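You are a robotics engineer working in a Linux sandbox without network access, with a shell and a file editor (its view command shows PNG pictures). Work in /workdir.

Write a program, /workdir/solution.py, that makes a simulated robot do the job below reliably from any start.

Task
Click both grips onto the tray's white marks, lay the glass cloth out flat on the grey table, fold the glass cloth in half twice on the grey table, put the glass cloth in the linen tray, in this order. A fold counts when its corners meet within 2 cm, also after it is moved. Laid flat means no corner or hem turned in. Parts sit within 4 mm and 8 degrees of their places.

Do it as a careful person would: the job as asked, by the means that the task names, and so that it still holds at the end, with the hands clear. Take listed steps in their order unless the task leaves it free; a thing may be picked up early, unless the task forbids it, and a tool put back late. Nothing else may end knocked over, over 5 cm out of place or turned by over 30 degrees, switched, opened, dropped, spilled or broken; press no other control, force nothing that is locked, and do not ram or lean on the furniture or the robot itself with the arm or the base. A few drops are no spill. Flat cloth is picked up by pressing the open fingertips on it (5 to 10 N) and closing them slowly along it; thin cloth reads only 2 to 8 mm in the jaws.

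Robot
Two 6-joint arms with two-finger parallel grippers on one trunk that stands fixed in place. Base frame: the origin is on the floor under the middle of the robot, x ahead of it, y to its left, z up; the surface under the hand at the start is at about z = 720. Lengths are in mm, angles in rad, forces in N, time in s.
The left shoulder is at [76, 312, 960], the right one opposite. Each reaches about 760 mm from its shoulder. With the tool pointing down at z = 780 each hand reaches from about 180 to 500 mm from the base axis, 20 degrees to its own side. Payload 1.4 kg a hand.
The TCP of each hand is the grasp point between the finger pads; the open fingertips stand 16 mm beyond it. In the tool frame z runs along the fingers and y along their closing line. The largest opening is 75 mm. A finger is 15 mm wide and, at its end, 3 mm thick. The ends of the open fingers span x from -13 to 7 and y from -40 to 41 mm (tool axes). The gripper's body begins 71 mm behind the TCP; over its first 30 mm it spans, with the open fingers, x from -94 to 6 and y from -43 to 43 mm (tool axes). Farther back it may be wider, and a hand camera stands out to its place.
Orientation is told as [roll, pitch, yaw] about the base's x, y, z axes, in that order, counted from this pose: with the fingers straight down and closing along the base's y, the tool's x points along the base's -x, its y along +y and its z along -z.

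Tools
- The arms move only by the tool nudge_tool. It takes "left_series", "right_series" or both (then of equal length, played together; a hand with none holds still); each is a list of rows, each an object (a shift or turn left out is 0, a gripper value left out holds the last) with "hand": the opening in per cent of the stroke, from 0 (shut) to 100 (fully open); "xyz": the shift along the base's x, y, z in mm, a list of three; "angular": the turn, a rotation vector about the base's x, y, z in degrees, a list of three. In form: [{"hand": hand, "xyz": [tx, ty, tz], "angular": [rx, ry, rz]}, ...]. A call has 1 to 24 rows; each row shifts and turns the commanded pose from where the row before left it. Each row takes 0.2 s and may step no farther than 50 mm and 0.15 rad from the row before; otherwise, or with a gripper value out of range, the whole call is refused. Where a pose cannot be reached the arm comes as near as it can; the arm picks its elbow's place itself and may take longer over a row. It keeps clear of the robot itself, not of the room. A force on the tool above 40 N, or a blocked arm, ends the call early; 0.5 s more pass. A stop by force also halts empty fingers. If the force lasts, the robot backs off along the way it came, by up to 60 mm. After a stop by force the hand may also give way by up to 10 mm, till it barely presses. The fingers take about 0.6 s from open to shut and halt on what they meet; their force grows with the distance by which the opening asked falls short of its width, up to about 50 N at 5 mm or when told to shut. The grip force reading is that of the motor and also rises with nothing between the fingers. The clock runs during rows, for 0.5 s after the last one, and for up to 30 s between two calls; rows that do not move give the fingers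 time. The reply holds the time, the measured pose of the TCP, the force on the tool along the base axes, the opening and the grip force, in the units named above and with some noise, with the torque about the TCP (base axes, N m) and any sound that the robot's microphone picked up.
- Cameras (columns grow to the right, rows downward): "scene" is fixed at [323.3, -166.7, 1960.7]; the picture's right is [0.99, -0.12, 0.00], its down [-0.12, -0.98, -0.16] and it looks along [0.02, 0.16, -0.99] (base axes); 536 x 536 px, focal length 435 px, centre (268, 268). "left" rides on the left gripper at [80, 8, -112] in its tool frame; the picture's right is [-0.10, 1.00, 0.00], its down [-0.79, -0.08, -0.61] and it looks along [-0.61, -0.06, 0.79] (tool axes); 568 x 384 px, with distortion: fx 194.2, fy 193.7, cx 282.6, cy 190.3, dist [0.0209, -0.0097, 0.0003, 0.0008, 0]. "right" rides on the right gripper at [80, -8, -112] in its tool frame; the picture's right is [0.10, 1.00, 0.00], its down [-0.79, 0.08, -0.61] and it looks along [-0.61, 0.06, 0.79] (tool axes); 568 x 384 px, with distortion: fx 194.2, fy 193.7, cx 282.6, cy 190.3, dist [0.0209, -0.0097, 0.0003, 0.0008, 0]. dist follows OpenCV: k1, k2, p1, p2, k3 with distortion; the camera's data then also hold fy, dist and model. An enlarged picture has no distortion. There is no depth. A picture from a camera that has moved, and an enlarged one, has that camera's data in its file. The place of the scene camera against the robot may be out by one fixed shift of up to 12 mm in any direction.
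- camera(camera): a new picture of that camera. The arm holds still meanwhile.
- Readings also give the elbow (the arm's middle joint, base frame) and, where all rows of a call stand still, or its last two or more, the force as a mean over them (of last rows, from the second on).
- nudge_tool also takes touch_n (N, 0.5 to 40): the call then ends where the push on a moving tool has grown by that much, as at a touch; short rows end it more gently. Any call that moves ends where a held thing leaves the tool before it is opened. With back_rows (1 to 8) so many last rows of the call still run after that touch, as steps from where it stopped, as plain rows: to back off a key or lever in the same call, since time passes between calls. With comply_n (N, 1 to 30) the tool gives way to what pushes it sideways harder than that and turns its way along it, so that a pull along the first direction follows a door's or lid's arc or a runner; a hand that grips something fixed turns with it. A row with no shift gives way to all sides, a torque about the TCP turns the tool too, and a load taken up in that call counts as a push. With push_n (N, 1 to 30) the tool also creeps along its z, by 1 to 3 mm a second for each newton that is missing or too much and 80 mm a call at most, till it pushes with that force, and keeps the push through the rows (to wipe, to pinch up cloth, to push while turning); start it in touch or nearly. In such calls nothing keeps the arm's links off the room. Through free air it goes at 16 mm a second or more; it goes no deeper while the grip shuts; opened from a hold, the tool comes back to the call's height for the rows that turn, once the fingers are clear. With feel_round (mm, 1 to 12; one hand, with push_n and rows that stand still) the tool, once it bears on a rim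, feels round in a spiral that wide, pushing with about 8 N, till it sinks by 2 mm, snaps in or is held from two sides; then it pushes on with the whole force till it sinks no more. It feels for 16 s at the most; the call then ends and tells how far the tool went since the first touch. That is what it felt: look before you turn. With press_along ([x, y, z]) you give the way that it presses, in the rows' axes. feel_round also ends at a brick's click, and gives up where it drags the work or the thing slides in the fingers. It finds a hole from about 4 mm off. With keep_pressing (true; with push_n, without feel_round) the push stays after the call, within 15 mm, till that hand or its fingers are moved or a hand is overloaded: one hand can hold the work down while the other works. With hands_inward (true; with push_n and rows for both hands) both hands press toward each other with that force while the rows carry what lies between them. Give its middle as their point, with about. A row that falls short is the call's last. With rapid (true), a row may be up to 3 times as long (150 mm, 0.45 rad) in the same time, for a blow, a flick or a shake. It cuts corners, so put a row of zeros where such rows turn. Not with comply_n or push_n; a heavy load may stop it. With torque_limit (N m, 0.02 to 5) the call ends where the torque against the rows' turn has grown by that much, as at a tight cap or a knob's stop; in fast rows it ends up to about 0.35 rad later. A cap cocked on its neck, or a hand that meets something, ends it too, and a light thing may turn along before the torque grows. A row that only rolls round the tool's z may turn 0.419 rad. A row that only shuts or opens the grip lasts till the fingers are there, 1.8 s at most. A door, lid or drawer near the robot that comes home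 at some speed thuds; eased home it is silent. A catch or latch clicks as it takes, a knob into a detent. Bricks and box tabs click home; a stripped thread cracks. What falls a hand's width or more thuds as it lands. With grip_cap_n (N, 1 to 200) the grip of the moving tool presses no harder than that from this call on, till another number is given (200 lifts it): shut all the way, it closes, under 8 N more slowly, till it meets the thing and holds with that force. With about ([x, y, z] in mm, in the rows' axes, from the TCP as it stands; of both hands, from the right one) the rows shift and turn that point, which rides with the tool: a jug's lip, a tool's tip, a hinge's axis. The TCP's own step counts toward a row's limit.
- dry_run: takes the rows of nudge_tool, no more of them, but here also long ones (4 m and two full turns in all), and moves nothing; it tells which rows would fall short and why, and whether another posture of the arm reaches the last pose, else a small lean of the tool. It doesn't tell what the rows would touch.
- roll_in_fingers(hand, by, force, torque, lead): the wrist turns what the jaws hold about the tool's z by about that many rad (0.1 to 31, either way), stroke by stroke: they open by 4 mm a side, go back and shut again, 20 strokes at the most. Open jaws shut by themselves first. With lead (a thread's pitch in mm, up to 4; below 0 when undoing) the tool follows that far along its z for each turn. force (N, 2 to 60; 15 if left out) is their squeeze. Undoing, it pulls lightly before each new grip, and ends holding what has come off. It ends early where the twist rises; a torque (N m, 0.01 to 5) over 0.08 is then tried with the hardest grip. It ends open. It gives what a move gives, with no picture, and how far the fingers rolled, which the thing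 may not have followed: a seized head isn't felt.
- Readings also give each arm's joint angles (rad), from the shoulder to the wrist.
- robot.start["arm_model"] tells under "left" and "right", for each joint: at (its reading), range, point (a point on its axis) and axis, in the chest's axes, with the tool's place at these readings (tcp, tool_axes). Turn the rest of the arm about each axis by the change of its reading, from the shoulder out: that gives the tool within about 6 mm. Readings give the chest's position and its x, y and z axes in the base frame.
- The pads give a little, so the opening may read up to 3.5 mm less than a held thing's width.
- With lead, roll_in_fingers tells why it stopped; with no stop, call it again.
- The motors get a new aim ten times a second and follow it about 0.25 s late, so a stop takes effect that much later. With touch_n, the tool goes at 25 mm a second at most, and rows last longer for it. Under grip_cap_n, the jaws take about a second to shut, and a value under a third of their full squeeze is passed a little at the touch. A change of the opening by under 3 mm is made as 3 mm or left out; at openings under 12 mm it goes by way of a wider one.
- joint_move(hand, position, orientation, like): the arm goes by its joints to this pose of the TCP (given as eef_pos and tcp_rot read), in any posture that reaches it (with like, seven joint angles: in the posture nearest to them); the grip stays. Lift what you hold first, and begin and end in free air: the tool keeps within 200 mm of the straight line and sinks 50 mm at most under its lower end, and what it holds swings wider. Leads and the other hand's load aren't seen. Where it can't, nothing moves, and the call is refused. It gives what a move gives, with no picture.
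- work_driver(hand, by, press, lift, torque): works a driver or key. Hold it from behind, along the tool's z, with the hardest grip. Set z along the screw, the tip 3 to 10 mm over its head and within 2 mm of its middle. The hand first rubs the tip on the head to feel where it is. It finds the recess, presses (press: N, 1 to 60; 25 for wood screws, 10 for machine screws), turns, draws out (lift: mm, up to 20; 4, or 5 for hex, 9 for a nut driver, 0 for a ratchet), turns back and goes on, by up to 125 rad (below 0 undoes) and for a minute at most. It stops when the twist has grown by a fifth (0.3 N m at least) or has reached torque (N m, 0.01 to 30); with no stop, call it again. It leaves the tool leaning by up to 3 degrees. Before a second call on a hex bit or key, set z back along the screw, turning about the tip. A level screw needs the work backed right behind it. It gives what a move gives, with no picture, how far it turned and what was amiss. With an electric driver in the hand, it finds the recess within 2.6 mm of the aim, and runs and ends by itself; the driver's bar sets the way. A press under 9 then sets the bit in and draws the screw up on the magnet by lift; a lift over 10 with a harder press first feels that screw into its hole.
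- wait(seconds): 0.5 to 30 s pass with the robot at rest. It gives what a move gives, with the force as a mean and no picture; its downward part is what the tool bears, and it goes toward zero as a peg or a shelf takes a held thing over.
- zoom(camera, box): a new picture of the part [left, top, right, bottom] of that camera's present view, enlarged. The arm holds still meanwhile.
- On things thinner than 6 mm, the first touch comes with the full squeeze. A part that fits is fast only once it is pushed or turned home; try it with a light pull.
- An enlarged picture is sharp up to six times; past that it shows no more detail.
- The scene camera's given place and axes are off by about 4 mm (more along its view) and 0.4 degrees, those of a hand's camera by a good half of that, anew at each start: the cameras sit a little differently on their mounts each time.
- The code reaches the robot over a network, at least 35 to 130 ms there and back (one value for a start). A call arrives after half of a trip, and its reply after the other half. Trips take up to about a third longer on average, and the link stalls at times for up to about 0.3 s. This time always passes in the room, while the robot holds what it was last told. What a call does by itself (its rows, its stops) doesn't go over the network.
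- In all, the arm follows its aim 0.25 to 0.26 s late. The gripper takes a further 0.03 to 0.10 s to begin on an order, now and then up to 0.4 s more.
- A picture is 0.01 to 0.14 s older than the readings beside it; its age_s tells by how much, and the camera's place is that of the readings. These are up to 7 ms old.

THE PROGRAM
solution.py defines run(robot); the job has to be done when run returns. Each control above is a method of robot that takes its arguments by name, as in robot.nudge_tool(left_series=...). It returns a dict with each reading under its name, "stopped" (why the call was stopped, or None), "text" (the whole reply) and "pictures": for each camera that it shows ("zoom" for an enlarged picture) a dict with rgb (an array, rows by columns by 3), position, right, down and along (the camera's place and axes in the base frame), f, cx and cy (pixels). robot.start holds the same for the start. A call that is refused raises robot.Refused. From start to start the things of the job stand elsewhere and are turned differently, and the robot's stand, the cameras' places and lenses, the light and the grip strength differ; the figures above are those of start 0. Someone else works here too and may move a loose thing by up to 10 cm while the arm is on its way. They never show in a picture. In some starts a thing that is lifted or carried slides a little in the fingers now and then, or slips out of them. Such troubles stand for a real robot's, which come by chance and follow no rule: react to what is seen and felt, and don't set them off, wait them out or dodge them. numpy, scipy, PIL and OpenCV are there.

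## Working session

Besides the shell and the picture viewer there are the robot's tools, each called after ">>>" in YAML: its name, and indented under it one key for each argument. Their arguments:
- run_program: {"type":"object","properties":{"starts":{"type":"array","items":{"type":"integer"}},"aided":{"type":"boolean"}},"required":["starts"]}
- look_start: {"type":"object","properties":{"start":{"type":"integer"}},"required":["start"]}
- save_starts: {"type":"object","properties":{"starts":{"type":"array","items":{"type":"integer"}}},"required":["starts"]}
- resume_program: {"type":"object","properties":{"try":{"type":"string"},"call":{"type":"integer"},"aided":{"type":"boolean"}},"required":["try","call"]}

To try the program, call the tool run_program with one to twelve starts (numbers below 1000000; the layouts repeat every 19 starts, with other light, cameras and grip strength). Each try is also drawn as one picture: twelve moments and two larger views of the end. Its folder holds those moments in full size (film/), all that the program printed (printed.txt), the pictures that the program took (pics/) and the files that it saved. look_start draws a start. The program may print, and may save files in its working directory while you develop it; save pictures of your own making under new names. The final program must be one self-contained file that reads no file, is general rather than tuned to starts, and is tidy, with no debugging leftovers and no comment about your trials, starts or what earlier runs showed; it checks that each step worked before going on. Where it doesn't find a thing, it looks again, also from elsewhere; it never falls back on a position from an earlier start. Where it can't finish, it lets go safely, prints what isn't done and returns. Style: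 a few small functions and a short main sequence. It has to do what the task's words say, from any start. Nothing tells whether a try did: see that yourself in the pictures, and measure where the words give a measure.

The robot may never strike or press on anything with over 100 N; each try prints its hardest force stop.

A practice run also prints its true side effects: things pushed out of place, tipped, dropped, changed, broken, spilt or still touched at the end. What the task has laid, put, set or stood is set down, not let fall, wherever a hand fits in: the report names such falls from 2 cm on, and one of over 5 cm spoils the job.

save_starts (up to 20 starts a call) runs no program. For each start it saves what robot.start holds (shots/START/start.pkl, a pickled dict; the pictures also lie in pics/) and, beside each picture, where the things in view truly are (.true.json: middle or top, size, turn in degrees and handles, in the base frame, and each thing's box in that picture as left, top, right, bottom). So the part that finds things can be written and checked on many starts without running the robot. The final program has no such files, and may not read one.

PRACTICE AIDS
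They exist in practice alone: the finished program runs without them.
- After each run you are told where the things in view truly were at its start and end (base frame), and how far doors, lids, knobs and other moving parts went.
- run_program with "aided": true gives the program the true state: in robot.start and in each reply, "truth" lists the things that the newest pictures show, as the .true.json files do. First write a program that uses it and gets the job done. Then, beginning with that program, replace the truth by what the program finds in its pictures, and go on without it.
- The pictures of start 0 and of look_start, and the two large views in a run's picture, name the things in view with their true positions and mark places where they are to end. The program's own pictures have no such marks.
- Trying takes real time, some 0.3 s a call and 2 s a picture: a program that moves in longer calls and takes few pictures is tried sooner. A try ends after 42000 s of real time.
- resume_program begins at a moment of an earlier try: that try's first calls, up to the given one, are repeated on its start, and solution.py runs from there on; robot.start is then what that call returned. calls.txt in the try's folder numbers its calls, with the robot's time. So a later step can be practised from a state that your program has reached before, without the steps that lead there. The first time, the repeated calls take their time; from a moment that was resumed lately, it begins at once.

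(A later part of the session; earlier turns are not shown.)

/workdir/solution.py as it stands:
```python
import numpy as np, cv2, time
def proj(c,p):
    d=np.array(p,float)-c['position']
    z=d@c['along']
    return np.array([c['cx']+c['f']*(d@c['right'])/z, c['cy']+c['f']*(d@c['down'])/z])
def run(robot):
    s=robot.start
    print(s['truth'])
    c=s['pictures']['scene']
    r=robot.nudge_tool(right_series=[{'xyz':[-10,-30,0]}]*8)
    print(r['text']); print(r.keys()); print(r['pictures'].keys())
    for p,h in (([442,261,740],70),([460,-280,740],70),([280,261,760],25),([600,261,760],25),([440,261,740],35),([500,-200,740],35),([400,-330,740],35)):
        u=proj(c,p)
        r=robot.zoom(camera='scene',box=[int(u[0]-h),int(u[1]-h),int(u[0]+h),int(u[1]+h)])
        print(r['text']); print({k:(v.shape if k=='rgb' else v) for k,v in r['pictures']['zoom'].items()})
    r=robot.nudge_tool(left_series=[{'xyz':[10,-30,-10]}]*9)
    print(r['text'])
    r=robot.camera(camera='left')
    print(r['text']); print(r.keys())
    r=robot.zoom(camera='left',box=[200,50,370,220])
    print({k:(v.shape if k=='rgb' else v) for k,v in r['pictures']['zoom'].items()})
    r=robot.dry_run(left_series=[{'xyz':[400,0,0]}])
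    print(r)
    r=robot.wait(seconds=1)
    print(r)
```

>>> run_program:
  starts: [0]
  aided: true

```text
start 0: the program ran to its end; ended at 8 s after 13 calls; force stops 0; side effects: none; picture: runs/002_start0/film.png
truly, at the start (base frame, mm): linen tray middle [442.0, 261.0, 740.0], turned -90.0 degrees; tray grip middle [393.0, 281.0, 736.0], turned -90.0 degrees; tray grip middle [492.0, 241.0, 736.0], turned -90.0 degrees; glass cloth middle [489.0, -268.0, 738.0], its own corners [[434.0, -154.0, 721.0], [576.0, -178.0, 721.0], [482.0, -300.0, 743.0], [325.0, -360.0, 722.0]], 30% lying open; grey table top [597.0, -61.0, 720.0], turned -90.0 degrees; linen tray top [442.0, 261.0, 725.0], turned 0.0 degrees
truly, at the end (base frame, mm): linen tray middle [442.0, 261.0, 740.0], turned -90.0 degrees; tray grip middle [393.0, 281.0, 736.0], turned -90.0 degrees; tray grip middle [492.0, 241.0, 736.0], turned -90.0 degrees; glass cloth middle [489.0, -268.0, 738.0], its own corners [[434.0, -154.0, 721.0], [576.0, -178.0, 721.0], [482.0, -300.0, 743.0], [325.0, -360.0, 722.0]], 30% lying open; grey table top [597.0, -61.0, 720.0], turned -90.0 degrees; linen tray top [442.0, 261.0, 725.0], turned 0.0 degrees
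2, 0.0]\nleft_contact_force: [-1.6, -0.5, 0.9]\nleft_mean force: [-1.02, 0.46, 0.17]\nleft_ft_torque: [-0.09, 0.02, -0.04]\nleft_grip_width: 75.0\nleft_grip_force: 0.0\nleft_joint angles: [0.108, 0.56, 0.0, 1.609, 0.974, 1.573, 0.108]\nleft_elbow: [219.0, 283.1, 1184.0]\nright_eef_pos: [229.6, -365.0, 976.0]\nright_tcp_rot: [-0.005, 0.0, -0.002]\nright_contact_force: [1.5, -0.3, 1.4]\nright_mean force: [0.73, 0.41, 0.31]\nright_ft_torque: [-0.06, 0.01, -0.03]\nright_grip_width: 75.0\nright_grip_force: 0.0\nright_joint angles: [-0.291, -0.187, 0.0, 2.011, 1.316, 1.576, -0.29]\nright_elbow: [32.3, -291.9, 1219.0]\nchest position: [-0.0, 0.0, 959.9]\nchest axes: [[1.0, 0.0, 0.0], [0.0, 1.0, 0.0], [0.0, 0.0, 1.0]]', 't': 7.5, 'left_eef_pos': [409.8, 257.5, 855.4], 'left_tcp_rot': [0.002, 0.002, 0.0], 'left_contact_force': [-1.6, -0.5, 0.9], 'left_mean force': [-1.02, 0.46, 0.17], 'left_ft_torque': [-0.09, 0.02, -0.04], 'left_grip_width': 75.0, 'left_grip_force': 0.0, 'left_joint angles': [0.108, 0.56, 0.0, 1.609, 0.974, 1.573, 0.108], 'left_elbow': [219.0, 283.1, 1184.0], 'right_eef_pos': [229.6, -365.0, 976.0], 'right_tcp_rot': [-0.005, 0.0, -0.002], 'right_contact_force': [1.5, -0.3, 1.4], 'right_mean force': [0.73, 0.41, 0.31], 'right_ft_torque': [-0.06, 0.01, -0.03], 'right_grip_width': 75.0, 'right_grip_force': 0.0, 'right_joint angles': [-0.291, -0.187, 0.0, 2.011, 1.316, 1.576, -0.29], 'right_elbow': [32.3, -291.9, 1219.0], 'chest position': [-0.0, 0.0, 959.9], 'chest axes': [[1.0, 0.0, 0.0], [0.0, 1.0, 0.0], [0.0, 0.0, 1.0]], 'truth': [{'name': 'linen tray', 'centre': [442.0, 261.0, 740.0], 'size': [250.0, 330.0, 40.0], 'yaw': -90.0, 'tilt': 0, 'foot_top_z': [720.0, 760.0]}, {'name': 'tray grip', 'centre': [393.0, 281.0, 736.0], 'size': [80.0, 14.0, 22.0], 'yaw': -90.0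, 'tilt': 0, 'foot_top_z': [725.0, 747.0]}, {'name': 'tray grip', 'centre': [492.0, 241.0, 736.0], 'size': [80.0, 14.0, 22.0], 'yaw': -90.0, 'tilt': 0, 'foot_top_z': [725.0, 747.0]}, {'name': 'glass cloth', 'centre': [489.0, -268.0, 738.0], 'corners': [[434.0, -154.0, 721.0], [325.0, -360.0, 722.0], [486.0, -425.0, 748.0], [576.0, -178.0, 721.0]], 'top_z': 784.0, 'own_corners': [[434.0, -154.0, 721.0], [576.0, -178.0, 721.0], [482.0, -300.0, 743.0], [325.0, -360.0, 722.0]], 'lies_open': 0.3}, {'name': 'grey table', 'top': [597.0, -61.0, 720.0], 'size': [950.0, 780.0], 'yaw': -90.0}, {'name': 'linen tray', 'top': [442.0, 261.0, 725.0], 'size': [322.0, 242.0], 'yaw': 0.0}], 'pictures': {}}
```

```bash
cd /workdir; ls -R runs/002_start0 | head -60; cat runs/002_start0/calls.txt | cut -c1-300; cut -c1-400 runs/002_start0/printed.txt | head -120
```

```text
runs/002_start0:
calls.txt
film
film.png
pics
printed.txt
solution.py

runs/002_start0/film:
00_0s.png
01_0s.png
02_0s.png
03_6s.png
04_6s.png
05_6s.png
06_6s.png
07_6s.png
08_6s.png
09_8s.png
10_8s.png
11_8s.png

runs/002_start0/pics:
000_left.json
000_left.png
000_right.json
000_right.png
000_scene.json
000_scene.png
002_zoom.json
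002_zoom.png
003_zoom.json
003_zoom.png
004_zoom.json
004_zoom.png
005_zoom.json
005_zoom.png
006_zoom.json
006_zoom.png
007_zoom.json
007_zoom.png
008_zoom.json
008_zoom.png
011_left.json
011_left.png
012_zoom.json
012_zoom.png
1 2.2 s nudge_tool
2 2.3 s zoom
3 2.4 s zoom
4 2.6 s zoom
5 2.7 s zoom
6 2.8 s zoom
7 3.0 s zoom
8 3.1 s zoom
9 5.5 s nudge_tool
10 5.6 s camera
11 5.8 s zoom
12 5.9 s dry_run
13 7.5 s wait
[{'name': 'linen tray', 'centre': [442.0, 261.0, 740.0], 'size': [250.0, 330.0, 40.0], 'yaw': -90.0, 'tilt': 0, 'foot_top_z': [720.0, 760.0]}, {'name': 'tray grip', 'centre': [393.0, 281.0, 736.0], 'size': [80.0, 14.0, 22.0], 'yaw': -90.0, 'tilt': 0, 'foot_top_z': [725.0, 747.0]}, {'name': 'tray grip', 'centre': [492.0, 241.0, 736.0], 'size': [80.0, 14.0, 22.0], 'yaw': -90.0, 'tilt': 0, 'foot_top_
t: 2.2
left_eef_pos: [322.0, 528.7, 944.0]
left_tcp_rot: [0.014, 0.001, 0.0]
left_contact_force: [-0.4, -0.2, 0.2]
left_ft_torque: [-0.04, 0.01, 0.02]
left_grip_width: 75.0
left_grip_force: 0.1
left_joint angles: [-0.637, 0.424, 0.0, 1.452, 1.258, 1.583, -0.635]
left_elbow: [163.0, 375.9, 1201.0]
right_eef_pos: [229.4, -365.3, 976.1]
right_tcp_rot: [-0.005, 0.0, -0.002]
right_contact_force: [1.6, 1.0, -1.5]
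right_ft_torque: [-0.07, -0.04, -0.05]
right_grip_width: 75.0
right_grip_force: 0.1
right_joint angles: [-0.293, -0.187, 0.0, 2.011, 1.318, 1.576, -0.291]
right_elbow: [32.3, -291.9, 1219.0]
right joints allow a turn about the tool's z of: [2.618, -1.92]
chest position: [-0.0, 0.0, 959.9]
chest axes: [[1.0, 0.0, 0.0], [0.0, 1.0, 0.0], [0.0, 0.0, 1.0]]
dict_keys(['stopped', 'text', 't', 'left_eef_pos', 'left_tcp_rot', 'left_contact_force', 'left_ft_torque', 'left_grip_width', 'left_grip_force', 'left_joint angles', 'left_elbow', 'right_eef_pos', 'right_tcp_rot', 'right_contact_force', 'right_ft_torque', 'right_grip_width', 'right_grip_force', 'right_joint angles', 'right_elbow', "right joints allow a turn about the tool's z of", 'chest position'
dict_keys([])
3.83 times; it has an f, cx and cy of its own
{'position': array([ 323.3, -166.7, 1960.7]), 'right': array([ 0.9929, -0.1188,  0.    ]), 'down': array([-0.1172, -0.9795, -0.1641]), 'along': array([ 0.0195,  0.1629, -0.9864]), 'f': 1665.6, 'cx': 183.8, 'cy': 574.3, 'age_s': 0.053, 'rgb': (536, 536, 3)}
3.83 times; it has an f, cx and cy of its own
{'position': array([ 323.3, -166.7, 1960.7]), 'right': array([ 0.9929, -0.1188,  0.    ]), 'down': array([-0.1172, -0.9795, -0.1641]), 'along': array([ 0.0195,  0.1629, -0.9864]), 'f': 1665.6, 'cx': 61.3, 'cy': -145.5, 'age_s': 0.04, 'rgb': (536, 536, 3)}
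10.72 times; it has an f, cx and cy of its own
{'position': array([ 323.3, -166.7, 1960.7]), 'right': array([ 0.9929, -0.1188,  0.    ]), 'down': array([-0.1172, -0.9795, -0.1641]), 'along': array([ 0.0195,  0.1629, -0.9864]), 'f': 4663.8, 'cx': 621.8, 'cy': 1082.7, 'age_s': 0.046, 'rgb': (536, 536, 3)}
10.72 times; it has an f, cx and cy of its own
{'position': array([ 323.3, -166.7, 1960.7]), 'right': array([ 0.9929, -0.1188,  0.    ]), 'down': array([-0.1172, -0.9795, -0.1641]), 'along': array([ 0.0195,  0.1629, -0.9864]), 'f': 4663.8, 'cx': -557.4, 'cy': 1211.4, 'age_s': 0.033, 'rgb': (536, 536, 3)}
7.66 times; it has an f, cx and cy of its own
{'position': array([ 323.3, -166.7, 1960.7]), 'right': array([ 0.9929, -0.1188,  0.    ]), 'down': array([-0.1172, -0.9795, -0.1641]), 'along': array([ 0.0195,  0.1629, -0.9864]), 'f': 3331.3, 'cx': 99.5, 'cy': 880.6, 'age_s': 0.03, 'rgb': (536, 536, 3)}
7.66 times; it has an f, cx and cy of its own
{'position': array([ 323.3, -166.7, 1960.7]), 'right': array([ 0.9929, -0.1188,  0.    ]), 'down': array([-0.1172, -0.9795, -0.1641]), 'along': array([ 0.0195,  0.1629, -0.9864]), 'f': 3331.3, 'cx': -222.1, 'cy': -313.9, 'age_s': 0.05, 'rgb': (536, 536, 3)}
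7.66 times; it has an f, cx and cy of its own
{'position': array([ 323.3, -166.7, 1960.7]), 'right': array([ 0.9929, -0.1188,  0.    ]), 'down': array([-0.1172, -0.9795, -0.1641]), 'along': array([ 0.0195,  0.1629, -0.9864]), 'f': 3331.3, 'cx': 0.0, 'cy': -719.8, 'age_s': 0.047, 'rgb': (536, 536, 3)}
t: 5.5
left_eef_pos: [409.9, 257.2, 855.2]
left_tcp_rot: [0.002, 0.002, 0.0]
left_contact_force: [-0.8, 0.2, 0.9]
left_ft_torque: [-0.1, 0.08, -0.08]
left_grip_width: 75.0
left_grip_force: 0.1
left_joint angles: [0.11, 0.56, 0.0, 1.609, 0.974, 1.573, 0.108]
left_elbow: [219.2, 282.3, 1184.0]
right_eef_pos: [229.6, -365.0, 976.0]
right_tcp_rot: [-0.005, 0.0, -0.002]
right_contact_force: [0.7, -0.6, 0.1]
right_ft_torque: [-0.03, -0.02, -0.04]
right_grip_width: 75.0
right_grip_force: 0.0
right_joint angles: [-0.291, -0.187, 0.0, 2.011, 1.316, 1.576, -0.29]
right_elbow: [32.3, -291.9, 1219.0]
left joints allow a turn about the tool's z of: [2.269, -1.92]
chest position: [-0.0, 0.0, 959.9]
chest axes: [[1.0, 0.0, 0.0], [0.0, 1.0, 0.0], [0.0, 0.0, 1.0]]
taken
dict_keys(['stopped', 'text', 'taken', 'truth', 'pictures'])
{'position': array([330.4, 263.8, 967.3]), 'right': array([0.0978, 0.9953, 0.0021]), 'down': array([ 0.7881, -0.0787,  0.6105]), 'along': array([ 0.6077, -0.058 , -0.7921]), 'f': 439.1, 'cx': 278.6, 'cy': 315.6, 'age_s': 0.037, 'rgb': (383, 568, 3)}
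{'stopped': None, 'text': 'left hand would fall short: row 1 (row 1: joint 4 at its end (1 is at the shoulder); short by 280.0 mm and 0.0 rad; no clear posture reaches the last pose from here)', 'left hand would fall short': 'row 1 (row 1: joint 4 at its end (1 is at the shoulder); short by 280.0 mm and 0.0 rad; no clear posture reaches the last pose from here)', 'truth': [{'name': 'linen tray', '
{'stopped': None, 'text': 't: 7.5\nleft_eef_pos: [409.8, 257.5, 855.4]\nleft_tcp_rot: [0.002, 0.002, 0.0]\nleft_contact_force: [-1.6, -0.5, 0.9]\nleft_mean force: [-1.02, 0.46, 0.17]\nleft_ft_torque: [-0.09, 0.02, -0.04]\nleft_grip_width: 75.0\nleft_grip_force: 0.0\nleft_joint angles: [0.108, 0.56, 0.0, 1.609, 0.974, 1.573, 0.108]\nleft_elbow: [219.0, 283.1, 1184.0]\nright_eef_pos: [229.6, -365.0,
```

```bash
cd /workdir; cat > mont.py <<'EOF'
import sys,cv2,numpy as np,os
# usage: mont.py out cols width files...
out,cols,w=sys.argv[1],int(sys.argv[2]),int(sys.argv[3])
ims=[]
for f in sys.argv[4:]:
    im=cv2.imread(f)
    s=w/im.shape[1]
    im=cv2.resize(im,None,fx=s,fy=s,interpolation=cv2.INTER_AREA if s<1 else cv2.INTER_CUBIC)
    cv2.putText(im,os.path.basename(f)[:-4],(4,16),0,0.5,(0,0,255),1)
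    ims.append(im[:,:w])
rows=[]
for i in range(0,len(ims),cols):
    r=ims[i:i+cols]; h=max(x.shape[0] for x in r)
    row=np.zeros((h,w*cols,3),np.uint8)
    for j,x in enumerate(r): row[:x.shape[0],j*w:j*w+x.shape[1]]=x
    rows.append(row)
cv2.imwrite(out,np.vstack(rows))
EOF
P=runs/002_start0/pics; python3 mont.py m.png 3 536 $P/002_zoom.png $P/003_zoom.png $P/004_zoom.png $P/005_zoom.png $P/006_zoom.png $P/007_zoom.png $P/008_zoom.png $P/011_left.png $P/012_zoom.png
```

```text
(no output)
```

View /workdir/m.png

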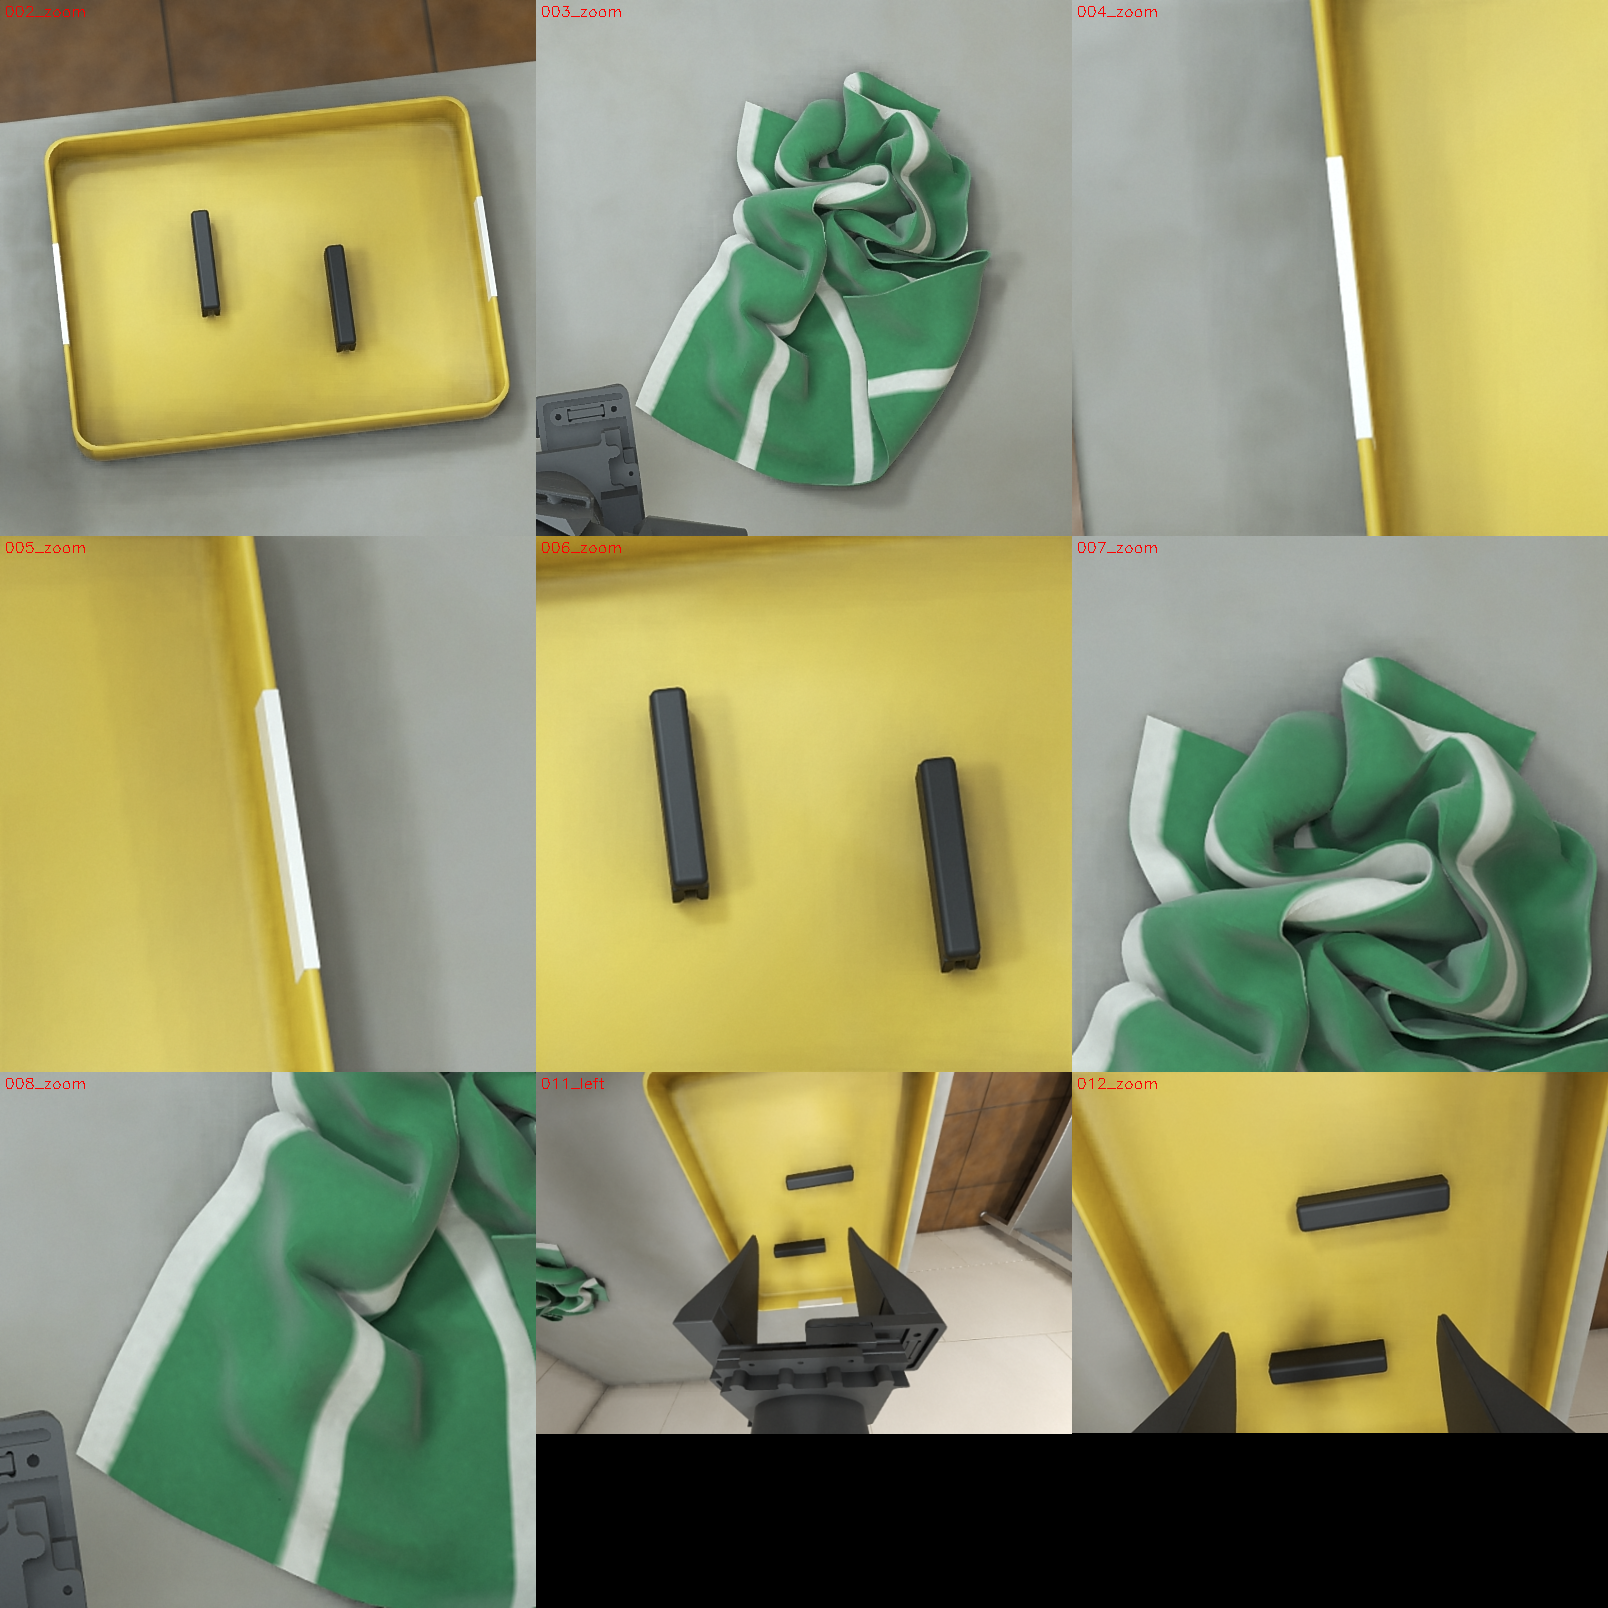

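View /workdir/runs/002_start0/film.png

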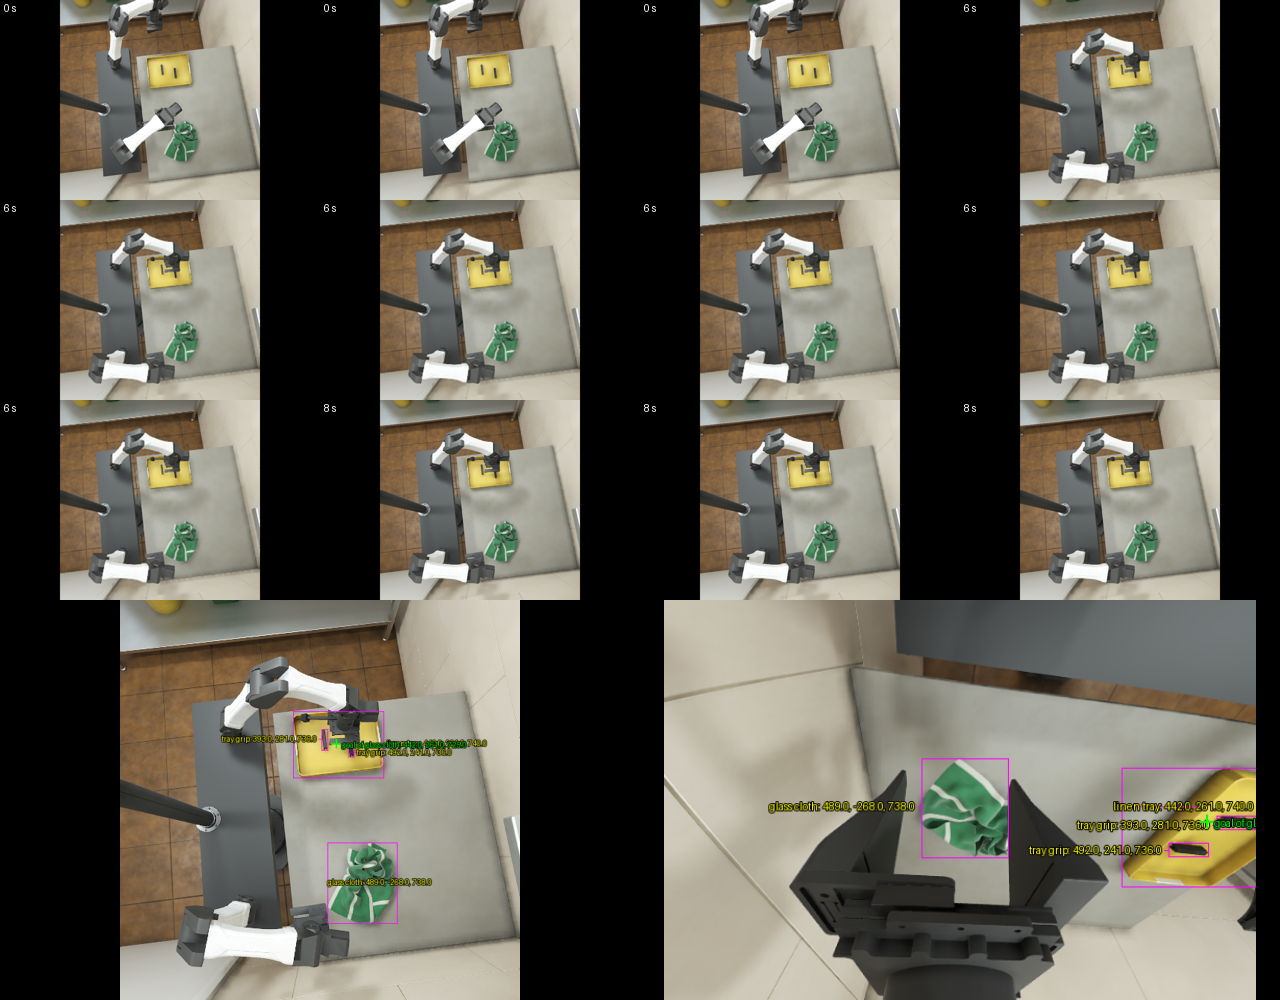

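```bash
cd /workdir; cat > kin_test.py <<'EOF'
import pickle, numpy as np
from scipy.spatial.transform import Rotation as Rot
s=pickle.load(open('shots/0/start.pkl','rb'))
DOWN=np.diag([-1.,1.,-1.])
def rv(v): return Rot.from_rotvec(v).as_matrix()
class Arm:
    def __init__(s,m,chest):
        k=[i for i,a in enumerate(m['axis']) if np.linalg.norm(a)>0.5]
        s.k=k
        s.at=np.array(m['at'])[k]; s.rng=np.array(m['range'])[k]; s.pt=np.array(m['point'])[k]+chest; s.ax=np.array(m['axis'])[k]
        s.ax/=np.linalg.norm(s.ax,axis=1)[:,None]
        s.tcp=np.array(m['tcp'])+chest; s.R=np.array(m['tool_axes']).T
    def fk(s,q):
        R=np.eye(3);t=np.zeros(3);P=[];A=[]
        for a,p,d in zip(s.ax,s.pt,q-s.at):
            P.append(R@p+t);A.append(R@a)
            r=rv(a*d); t=t+R@(p-r@p); R=R@r
        return R@s.tcp+t,R@s.R,np.array(P),np.array(A)
    def ik(s,p,R,q=None):
        q=s.at.copy() if q is None else q.copy()
        for i in range(60):
            x,X,P,A=s.fk(q)
            e=np.r_[p-x,200*Rot.from_matrix(R@X.T).as_rotvec()]
            if np.linalg.norm(e)<0.2: break
            J=np.vstack([np.cross(A,x-P).T,200*A.T])
            d=np.linalg.solve(J.T@J+100*np.eye(6),J.T@e)
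            q=np.clip(q+d*min(1,0.4/np.abs(d).max()),s.rng[:,0],s.rng[:,1])
        return q,np.linalg.norm(e)
if __name__=='__main__':
    L=Arm(s['arm_model']['left'],np.array([0,0,960.]))
    for z in (736,770,850,950,1050,1150,1250):
      print('z',z)
      for yaw in (0,90,115):
        out=[]
        for tilt in (0,10,20,30,45,60,75,90):
            R=rv([0,-np.radians(tilt),0])@rv([0,0,np.radians(yaw)])@DOWN
            ok=[x for x in range(150,850,10) if L.ik(np.array([x,300,z]),R)[1]<1]
            out.append((tilt,ok[0]-60,ok[-1]-60) if ok else (tilt,None))
        print('  yaw',yaw,out)
EOF
time python3 kin_test.py
```

```text
z 736
  yaw 0 [(0, 90, 490), (10, 110, 530), (20, 150, 570), (30, 190, 610), (45, 250, 670), (60, 340, 710), (75, 480, 740), (90, 590, 740)]
  yaw 90 [(0, 100, 530), (10, 140, 570), (20, 180, 610), (30, 220, 650), (45, 270, 700), (60, 90, 730), (75, 90, 740), (90, 100, 720)]
  yaw 115 [(0, 120, 550), (10, 160, 590), (20, 200, 630), (30, 230, 670), (45, 90, 710), (60, 90, 730), (75, 110, 740), (90, 110, 710)]
z 770
  yaw 0 [(0, 90, 490), (10, 90, 530), (20, 130, 570), (30, 180, 610), (45, 250, 670), (60, 310, 720), (75, 450, 750), (90, 580, 750)]
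  yaw 90 [(0, 90, 530), (10, 130, 570), (20, 170, 610), (30, 220, 650), (45, 270, 700), (60, 90, 730), (75, 90, 750), (90, 100, 730)]
  yaw 115 [(0, 100, 550), (10, 150, 590), (20, 200, 630), (30, 240, 670), (45, 280, 710), (60, 90, 740), (75, 110, 750), (90, 110, 730)]
z 850
  yaw 0 [(0, 90, 470), (10, 90, 510), (20, 90, 560), (30, 90, 600), (45, 140, 660), (60, 280, 720), (75, 340, 750), (90, 530, 770)]
  yaw 90 [(0, 90, 510), (10, 90, 560), (20, 90, 600), (30, 90, 640), (45, 90, 700), (60, 90, 740), (75, 90, 760), (90, 100, 760)]
  yaw 115 [(0, 90, 530), (10, 90, 580), (20, 90, 620), (30, 90, 660), (45, 90, 710), (60, 90, 750), (75, 110, 760), (90, 110, 760)]
z 950
  yaw 0 [(0, 90, 410), (10, 90, 470), (20, 90, 520), (30, 90, 570), (45, 90, 640), (60, 160, 700), (75, 220, 740), (90, 340, 770)]
  yaw 90 [(0, 90, 450), (10, 90, 520), (20, 90, 570), (30, 90, 610), (45, 120, 680), (60, 140, 730), (75, 150, 760), (90, 100, 770)]
  yaw 115 [(0, 90, 470), (10, 90, 540), (20, 90, 590), (30, 110, 630), (45, 130, 690), (60, 150, 740), (75, 110, 770), (90, 110, 770)]
z 1050
  yaw 0 [(0, None), (10, 150, 360), (20, 100, 450), (30, 90, 500), (45, 90, 580), (60, 90, 660), (75, 150, 720), (90, 220, 760)]
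  yaw 90 [(0, None), (10, 170, 410), (20, 130, 500), (30, 120, 560), (45, 140, 630), (60, 150, 690), (75, 170, 740), (90, 220, 760)]
  yaw 115 [(0, None), (10, 190, 440), (20, 140, 520), (30, 140, 580), (45, 150, 650), (60, 160, 710), (75, 170, 750), (90, 300, 770)]
z 1150
  yaw 0 [(0, None), (10, None), (20, None), (30, 210, 360), (45, 110, 490), (60, 90, 580), (75, 90, 660), (90, 130, 720)]
  yaw 90 [(0, None), (10, None), (20, None), (30, 210, 450), (45, 160, 550), (60, 160, 640), (75, 110, 700), (90, 170, 730)]
  yaw 115 [(0, None), (10, None), (20, None), (30, 210, 480), (45, 170, 580), (60, 170, 660), (75, 170, 710), (90, 170, 740)]
z 1250
  yaw 0 [(0, None), (10, None), (20, None), (30, None), (45, None), (60, 130, 460), (75, 90, 570), (90, 90, 650)]
  yaw 90 [(0, None), (10, None), (20, None), (30, None), (45, 260, 410), (60, 180, 540), (75, 90, 620), (90, 170, 680)]
  yaw 115 [(0, None), (10, None), (20, None), (30, None), (45, 240, 450), (60, 180, 570), (75, 180, 650), (90, 170, 690)]
real	1m15.847s
user	1m11.930s
sys	0m0.141s
```

```bash
cd /workdir; mkdir -p dev; cat > dev/lib.py <<'EOF'
import time
import cv2
import numpy as np
from scipy.spatial.transform import Rotation

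np.set_printoptions(precision=1, suppress=True, linewidth=160)
DOWN = np.diag([-1.0, 1.0, -1.0])
UP = np.array([0.0, 0.0, 1.0])
TABLE = 720.0
HANDS = ("left", "right")
norm = np.linalg.norm


def unit(v):
    return np.asarray(v, float) / norm(v)


def turn(rotvec):
    return cv2.Rodrigues(np.asarray(rotvec, float))[0]


def rotvec(matrix):
    return Rotation.from_matrix(matrix).as_rotvec()


def attitude(yaw=0.0, lean=0.0, towards=0.0):
    """Tool turned by yaw, its fingers leaning towards a bearing (degrees)."""
    yaw, lean, towards = np.radians([yaw, lean, towards])
    return turn(lean * np.array([np.sin(towards), -np.cos(towards), 0])) @ turn(yaw * UP) @ DOWN


class Arm:
    def __init__(self, model, chest):
        real = [i for i, axis in enumerate(model["axis"]) if norm(axis) > 0.5]
        self.real = real
        self.at = np.array(model["at"])[real]
        self.low, self.high = np.array(model["range"])[real].T
        self.points = np.array(model["point"])[real] + chest
        self.axes = np.array([unit(model["axis"][i]) for i in real])
        self.tcp = np.array(model["tcp"]) + chest
        self.tool = np.array(model["tool_axes"]).T

    def forward(self, joints):
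        rot, shift, points, axes = np.eye(3), np.zeros(3), [], []
        for axis, point, angle in zip(self.axes, self.points, joints - self.at):
            points.append(rot @ point + shift)
            axes.append(rot @ axis)
            step = turn(axis * angle)
            shift, rot = shift + rot @ (point - step @ point), rot @ step
        return rot @ self.tcp + shift, rot @ self.tool, np.array(points), np.array(axes)

    def solve(self, pos, rot, margin=0.06):
        joints = self.at.copy()
        low, high = self.low + margin, self.high - margin
        low[2] += 0.25
        for _ in range(30):
            tcp, tool, points, axes = self.forward(joints)
            error = np.r_[pos - tcp, 200 * rotvec(rot @ tool.T)]
            if norm(error) < 0.5:
                return joints
            jac = np.vstack([np.cross(axes, tcp - points).T, 200 * axes.T])
            step = np.linalg.solve(jac.T @ jac + 50 * np.eye(6), jac.T @ error)
            joints = np.clip(joints + step * min(1, 0.5 / np.abs(step).max()), low, high)
        return None


def project(cam, point):
    d = np.asarray(point, float) - cam["position"]
    z = d @ cam["along"]
    return np.stack([cam["cx"] + cam["f"] * (d @ cam["right"]) / z, cam["cy"] + cam["f"] * (d @ cam["down"]) / z], -1)


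class Rig:
    def __init__(self, robot):
        self.robot = robot
        self.last = robot.start
        self.scene = robot.start["pictures"]["scene"]
        self.arm = {h: Arm(robot.start["arm_model"][h], np.array(robot.start["chest position"])) for h in HANDS}

    def pos(self, h):
        return np.array(self.last[h + "_eef_pos"])

    def rot(self, h):
        return Rotation.from_euler("xyz", self.last[h + "_tcp_rot"]).as_matrix() @ DOWN

    def force(self, h):
        return np.array(self.last.get(h + "_mean force", self.last[h + "_contact_force"]))

    def width(self, h):
        return self.last[h + "_grip_width"]

    def nudge(self, rows, **opts):
        count = len(next(iter(rows.values())))
        for i in range(0, count, 24):
            self.last = self.robot.nudge_tool(**{h + "_series": r[i:i + 24] for h, r in rows.items()}, **opts)
            if self.last["stopped"]:
                print("   stopped:", self.last["stopped"])
                return self.last["stopped"]
        return None

    def follow(self, paths, step=30.0, **opts):
        """paths: hand -> list of (pos, rot)"""
        now = {h: (self.pos(h), self.rot(h)) for h in paths}
        rows = {h: [] for h in paths}
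        for k in range(len(next(iter(paths.values())))):
            shift = {h: np.asarray(paths[h][k][0], float) - now[h][0] for h in paths}
            spin = {h: rotvec(paths[h][k][1] @ now[h][1].T) for h in paths}
            n = int(max(max(norm(shift[h]) / step, norm(spin[h]) / min(0.13, step * 0.005)) for h in paths)) + 1
            for h in paths:
                rows[h] += [{"xyz": (shift[h] / n).tolist(), "angular": np.degrees(spin[h] / n).tolist()}] * n
                now[h] = (np.asarray(paths[h][k][0], float), paths[h][k][1])
        return self.nudge(rows, **opts)

    def go(self, h, pos, rot=None, **opts):
        return self.follow({h: [(pos, self.rot(h) if rot is None else rot)]}, **opts)

    def grip(self, hands, mm, rows=1, **opts):
        hands = [hands] if isinstance(hands, str) else hands
        return self.nudge({h: [{"hand": mm / 0.75}] * rows for h in hands}, **opts)

    def zoom(self, centre, half):
        u = project(self.scene, centre)
        r = half * self.scene["f"] / ((np.asarray(centre) - self.scene["position"]) @ self.scene["along"])
        r = int(min(r, 267))
        u = np.clip(u, r, 535 - r).astype(int)
        reply = self.robot.zoom(camera="scene", box=[int(u[0] - r), int(u[1] - r), int(u[0] + r), int(u[1] + r)])
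        self.truth = reply.get("truth")
        return reply["pictures"]["zoom"]

    def show(self, tag, hands=HANDS):
        for h in hands:
            print(f"{tag} t={self.last['t']} {h}", self.pos(h), np.degrees(self.last[h + "_tcp_rot"]), "F", self.force(h), "w", self.width(h), "g", self.last[h + "_grip_force"])

    def cloth(self):
        t = getattr(self, "truth", None) or self.last["truth"]
        return [x for x in t if x["name"] == "glass cloth"][0]
EOF
cat > mk.sh <<'EOF'
#!/bin/bash
cat "$@" > /workdir/solution.py; python3 -m py_compile /workdir/solution.py && echo built; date
EOF
chmod +x mk.sh
cat > dev/e1.py <<'EOF'

def run(robot):
    g = Rig(robot)
    g.show("start")
    c = np.array(g.cloth()["own_corners"])
    h = "right"
    g.go(h, [300, -150, 850], attitude(0)); g.show("a", [h])
    for i in range(3):
        g.nudge({h: [{"xyz": [0, 0, 0]}] * 2}); g.show("zero", [h])
    for i in range(4):
        g.nudge({h: [{"xyz": [1, 0, 0]}]}); g.show("+1x", [h])
    for i in range(4):
        g.nudge({h: [{"xyz": [-1, 0, 0]}]}); g.show("-1x", [h])
    g.grip(h, 30)
    g.go(h, [300, -150, 760], attitude(0)); g.show("b", [h])
    g.nudge({h: [{"xyz": [0, 0, -4]}] * 12}, touch_n=4); g.show("touch", [h]); print(g.last["text"])
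    g.nudge({h: [{"xyz": [0, 0, 0]}] * 3}); g.show("zero", [h])
    g.nudge({h: [{"xyz": [0, 0, 0]}] * 5}, push_n=7); g.show("push", [h]); print(g.last["text"])
    g.nudge({h: [{"xyz": [0, 0, 0]}] * 3}); g.show("zero", [h])
    g.nudge({h: [{"xyz": [0, 0, 10]}] * 8}); g.show("up", [h])
    # corner 3
    p = c[3] + [28, 5, 0]
    g.go(h, [p[0], p[1], 800], attitude(-30)); g.grip(h, 40)
    g.go(h, [p[0], p[1], 755], attitude(-30)); g.show("over", [h])
    robot.camera(camera=h)
    g.nudge({h: [{"xyz": [0, 0, -4]}] * 12}, touch_n=4); g.show("touch", [h])
    g.nudge({h: [{"xyz": [0, 0, 0]}] * 3}, push_n=7); g.show("push", [h])
    robot.camera(camera=h)
    t0 = time.time()
    g.nudge({h: [{"hand": v} for v in np.linspace(50, 0, 10)] + [{}] * 2}, push_n=7); g.show("closed", [h]); print(time.time() - t0)
    robot.camera(camera=h)
    g.go(h, g.pos(h) + [0, 0, 60], step=15); g.show("lift", [h]); print(time.time() - t0)
    robot.camera(camera=h)
    g.go("left", [350, 150, 900], attitude(-70, 60, -70))
    robot.camera(camera="left")
    g.go(h, [420, -250, 1000], attitude(0, 30, 0), step=25); g.show("lift", [h]); print(time.time() - t0)
    robot.camera(camera="left")
    g.go(h, [450, -200, 1280], attitude(0, 80, 10), step=25); g.show("lift", [h]); print(time.time() - t0)
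    robot.camera(camera="left")
    g.zoom([450, -200, 900], 300)
    print(g.cloth())
EOF
./mk.sh dev/lib.py dev/e1.py
```

```text
built
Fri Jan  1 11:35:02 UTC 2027
```

>>> run_program:
  starts: [0]
  aided: true

```text
start 0: the program ran to its end; ended at 44 s after 37 calls; force stops 0; side effects: none; picture: runs/003_start0/film.png
truly, at the start (base frame, mm): linen tray middle [442.0, 261.0, 740.0], turned -90.0 degrees; tray grip middle [393.0, 281.0, 736.0], turned -90.0 degrees; tray grip middle [492.0, 241.0, 736.0], turned -90.0 degrees; glass cloth middle [489.0, -268.0, 738.0], its own corners [[434.0, -154.0, 721.0], [576.0, -178.0, 721.0], [482.0, -300.0, 743.0], [325.0, -360.0, 722.0]], 30% lying open; grey table top [597.0, -61.0, 720.0], turned -90.0 degrees; linen tray top [442.0, 261.0, 725.0], turned 0.0 degrees
truly, at the end (base frame, mm): linen tray middle [442.0, 261.0, 740.0], turned -90.0 degrees; tray grip middle [393.0, 281.0, 736.0], turned -90.0 degrees; tray grip middle [492.0, 241.0, 736.0], turned -90.0 degrees; glass cloth middle [488.0, -269.0, 738.0], its own corners [[434.0, -154.0, 721.0], [576.0, -178.0, 721.0], [482.0, -300.0, 742.0], [322.0, -372.0, 722.0]], 30% lying open; grey table top [597.0, -61.0, 720.0], turned -90.0 degrees; linen tray top [442.0, 261.0, 725.0], turned 0.0 degrees
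 much as was asked; the commanded pose now lies on the row's line, as far along as the tool got
zero t=16.1 right [ 299.1 -150.6  761.3] [-0.2 -0.1 -0.1] F [ 0.8  0.3 -0.7] w 30.4 g 0.0
push t=17.8 right [ 299.1 -149.6  748.1] [ 0.  -0.4  0. ] F [-0.6 -0.7  2.6] w 30.4 g 0.1
t: 17.8
left_eef_pos: [321.9, 528.8, 944.0]
left_tcp_rot: [0.014, 0.001, 0.0]
left_contact_force: [0.8, -0.6, -0.2]
left_mean force: [-0.06, 0.07, 0.16]
left_ft_torque: [0.01, -0.02, 0.0]
left_grip_width: 75.0
left_grip_force: 0.0
left_joint angles: [-0.637, 0.424, 0.0, 1.452, 1.258, 1.583, -0.635]
left_elbow: [163.0, 375.9, 1201.0]
right_eef_pos: [299.1, -149.6, 748.1]
right_tcp_rot: [0.0, -0.007, 0.0]
right_contact_force: [-1.5, -1.0, 1.0]
right_mean force: [-0.64, -0.65, 2.63]
right_ft_torque: [0.02, 0.01, 0.04]
right_grip_width: 30.4
right_grip_force: 0.1
right_joint angles: [0.489, 0.559, 0.0, 2.14, 0.44, 1.574, 0.49]
right_elbow: [201.0, -224.9, 1183.8]
right joints allow a turn about the tool's z of: [1.571, -2.618]
chest position: [-0.0, 0.0, 959.9]
chest axes: [[1.0, 0.0, 0.0], [0.0, 1.0, 0.0], [0.0, 0.0, 1.0]]
zero t=19.0 right [ 299.4 -150.1  748.2] [ 0.  -0.4 -0.1] F [-0.2 -0.1  1.1] w 30.4 g 0.0
up t=21.2 right [ 298.  -152.1  824.5] [-0.3  0.  -0.2] F [ 0.6  0.5 -2.5] w 30.4 g 0.1
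over t=25.5 right [ 353.7 -354.5  756.1] [  0.1  -0.2 -29.8] F [ 2.9  0.1 -1.4] w 40.2 g 0.0
   stopped: stopped in row 2 (right hand): the force on the tool changed by as much as was asked; the commanded pose now lies on the row's line, as far along as the tool got
touch t=26.6 right [ 353.2 -354.2  754.8] [  0.    0.  -29.8] F [ 0.9 -0.4  0.2] w 40.2 g 0.1
push t=27.9 right [ 352.6 -354.6  747.8] [  0.    0.  -29.8] F [-1.   0.6  2.6] w 40.2 g 0.1
closed t=32.1 right [ 355.6 -354.2  735.8] [  0.7   0.2 -29.9] F [-0.7  0.   7.6] w 0.0 g 38.8
14.066537380218506
lift t=33.8 right [ 350.9 -354.5  780.3] [  0.2   0.3 -30.1] F [-2.5  0.6  0.1] w 0.0 g 38.8
19.663398027420044
lift t=40.1 right [ 421.1 -251.3 1000.1] [  0.  -29.9  -0.3] F [ 6.5 -0.7  2.5] w 0.0 g 38.4
25.12207555770874
lift t=43.3 right [ 450.  -199.2 1279.5] [ 42.6 -76.2 -33.5] F [3.7 0.1 5.9] w 0.0 g 39.2
27.585031747817993
{'name': 'glass cloth', 'centre': [488.0, -269.0, 738.0], 'corners': [[434.0, -154.0, 721.0], [322.0, -372.0, 722.0], [487.0, -426.0, 747.0], [576.0, -178.0, 721.0]], 'top_z': 784.0, 'own_corners': [[434.0, -154.0, 721.0], [576.0, -178.0, 721.0], [482.0, -300.0, 742.0], [322.0, -372.0, 722.0]], 'lies_open': 0.3}
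```

```bash
cd /workdir; head -24 runs/003_start0/printed.txt | cut -c1-200; P=runs/003_start0/pics; ls $P/*.png; python3 mont.py m.png 2 700 $(ls $P/*right.png | tail -4)
```

```text
start t=0.0 left [321.9 528.7 944. ] [0.8 0.1 0.1] F [0.5 0.2 0. ] w 75.0 g 0.0
start t=0.0 right [ 310.  -124.3  976.6] [ 0.2  0.  -0.1] F [-0.2 -0.1 -0.4] w 75.0 g 0.1
a t=1.6 right [ 299.9 -148.2  852.1] [ 0.3 -0.4  0. ] F [ 0.7 -0.1  2. ] w 75.0 g 0.1
zero t=2.6 right [ 299.9 -148.5  852.2] [ 0.3 -0.3 -0.1] F [-0.2  0.   0.8] w 75.0 g 0.0
zero t=3.7 right [ 299.9 -148.5  852.2] [ 0.3 -0.3 -0.1] F [-0.3  0.1  0.8] w 75.0 g 0.1
zero t=4.7 right [ 299.9 -148.6  852.2] [ 0.3 -0.3 -0.1] F [-0.4  0.3  1.2] w 75.0 g 0.0
+1x t=5.6 right [ 300.2 -149.6  851.2] [ 0.2 -0.2 -0.1] F [-0.4  0.8  0.4] w 75.0 g 0.1
+1x t=6.5 right [ 301.  -149.6  850.7] [ 0.1 -0.1 -0.1] F [-1.9  0.5  0.1] w 75.0 g 0.0
+1x t=7.3 right [ 301.  -149.5  850.7] [ 0.1 -0.1 -0.1] F [-0.7 -0.5  0.5] w 75.0 g 0.1
+1x t=8.1 right [ 302.6 -149.5  850.3] [ 0.2 -0.1 -0.1] F [-3.  -1.1  1.7] w 75.0 g 0.1
-1x t=8.9 right [ 302.1 -149.2  850.7] [ 0.2 -0.1  0. ] F [0.9 1.4 0. ] w 75.0 g 0.1
-1x t=9.8 right [ 302.3 -149.3  850.6] [ 0.2 -0.1 -0.1] F [-1.1 -0.6  0. ] w 75.0 g 0.0
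-1x t=10.6 right [ 300.9 -149.   849.5] [0.1 0.  0. ] F [2.9 1.5 0.5] w 75.0 g 0.1
-1x t=11.4 right [ 300.5 -149.3  849.8] [0.1 0.  0. ] F [ 1.7  2.1 -0.3] w 75.0 g 0.1
b t=13.9 right [ 300.2 -150.   762.9] [-0.1 -0.4 -0.1] F [1.  0.2 2.7] w 30.4 g 0.0
   stopped: stopped in row 2 (right hand): the force on the tool changed by as much as was asked; the commanded pose now lies on the row's line, as far along as the tool got
touch t=14.9 right [ 299.2 -150.6  761.3] [-0.2 -0.2 -0.1] F [1.3 0.8 0. ] w 30.4 g 0.0
t: 14.9
left_eef_pos: [322.0, 528.7, 944.0]
left_tcp_rot: [0.014, 0.001, 0.0]
left_contact_force: [0.0, -0.3, -0.8]
left_ft_torque: [-0.03, 0.04, -0.01]
left_grip_width: 75.0
left_grip_force: 0.0
runs/003_start0/pics/000_left.png
runs/003_start0/pics/000_right.png
runs/003_start0/pics/000_scene.png
runs/003_start0/pics/027_right.png
runs/003_start0/pics/030_right.png
runs/003_start0/pics/033_right.png
runs/003_start0/pics/035_right.png
runs/003_start0/pics/038_left.png
runs/003_start0/pics/040_left.png
runs/003_start0/pics/043_left.png
runs/003_start0/pics/044_zoom.png
```

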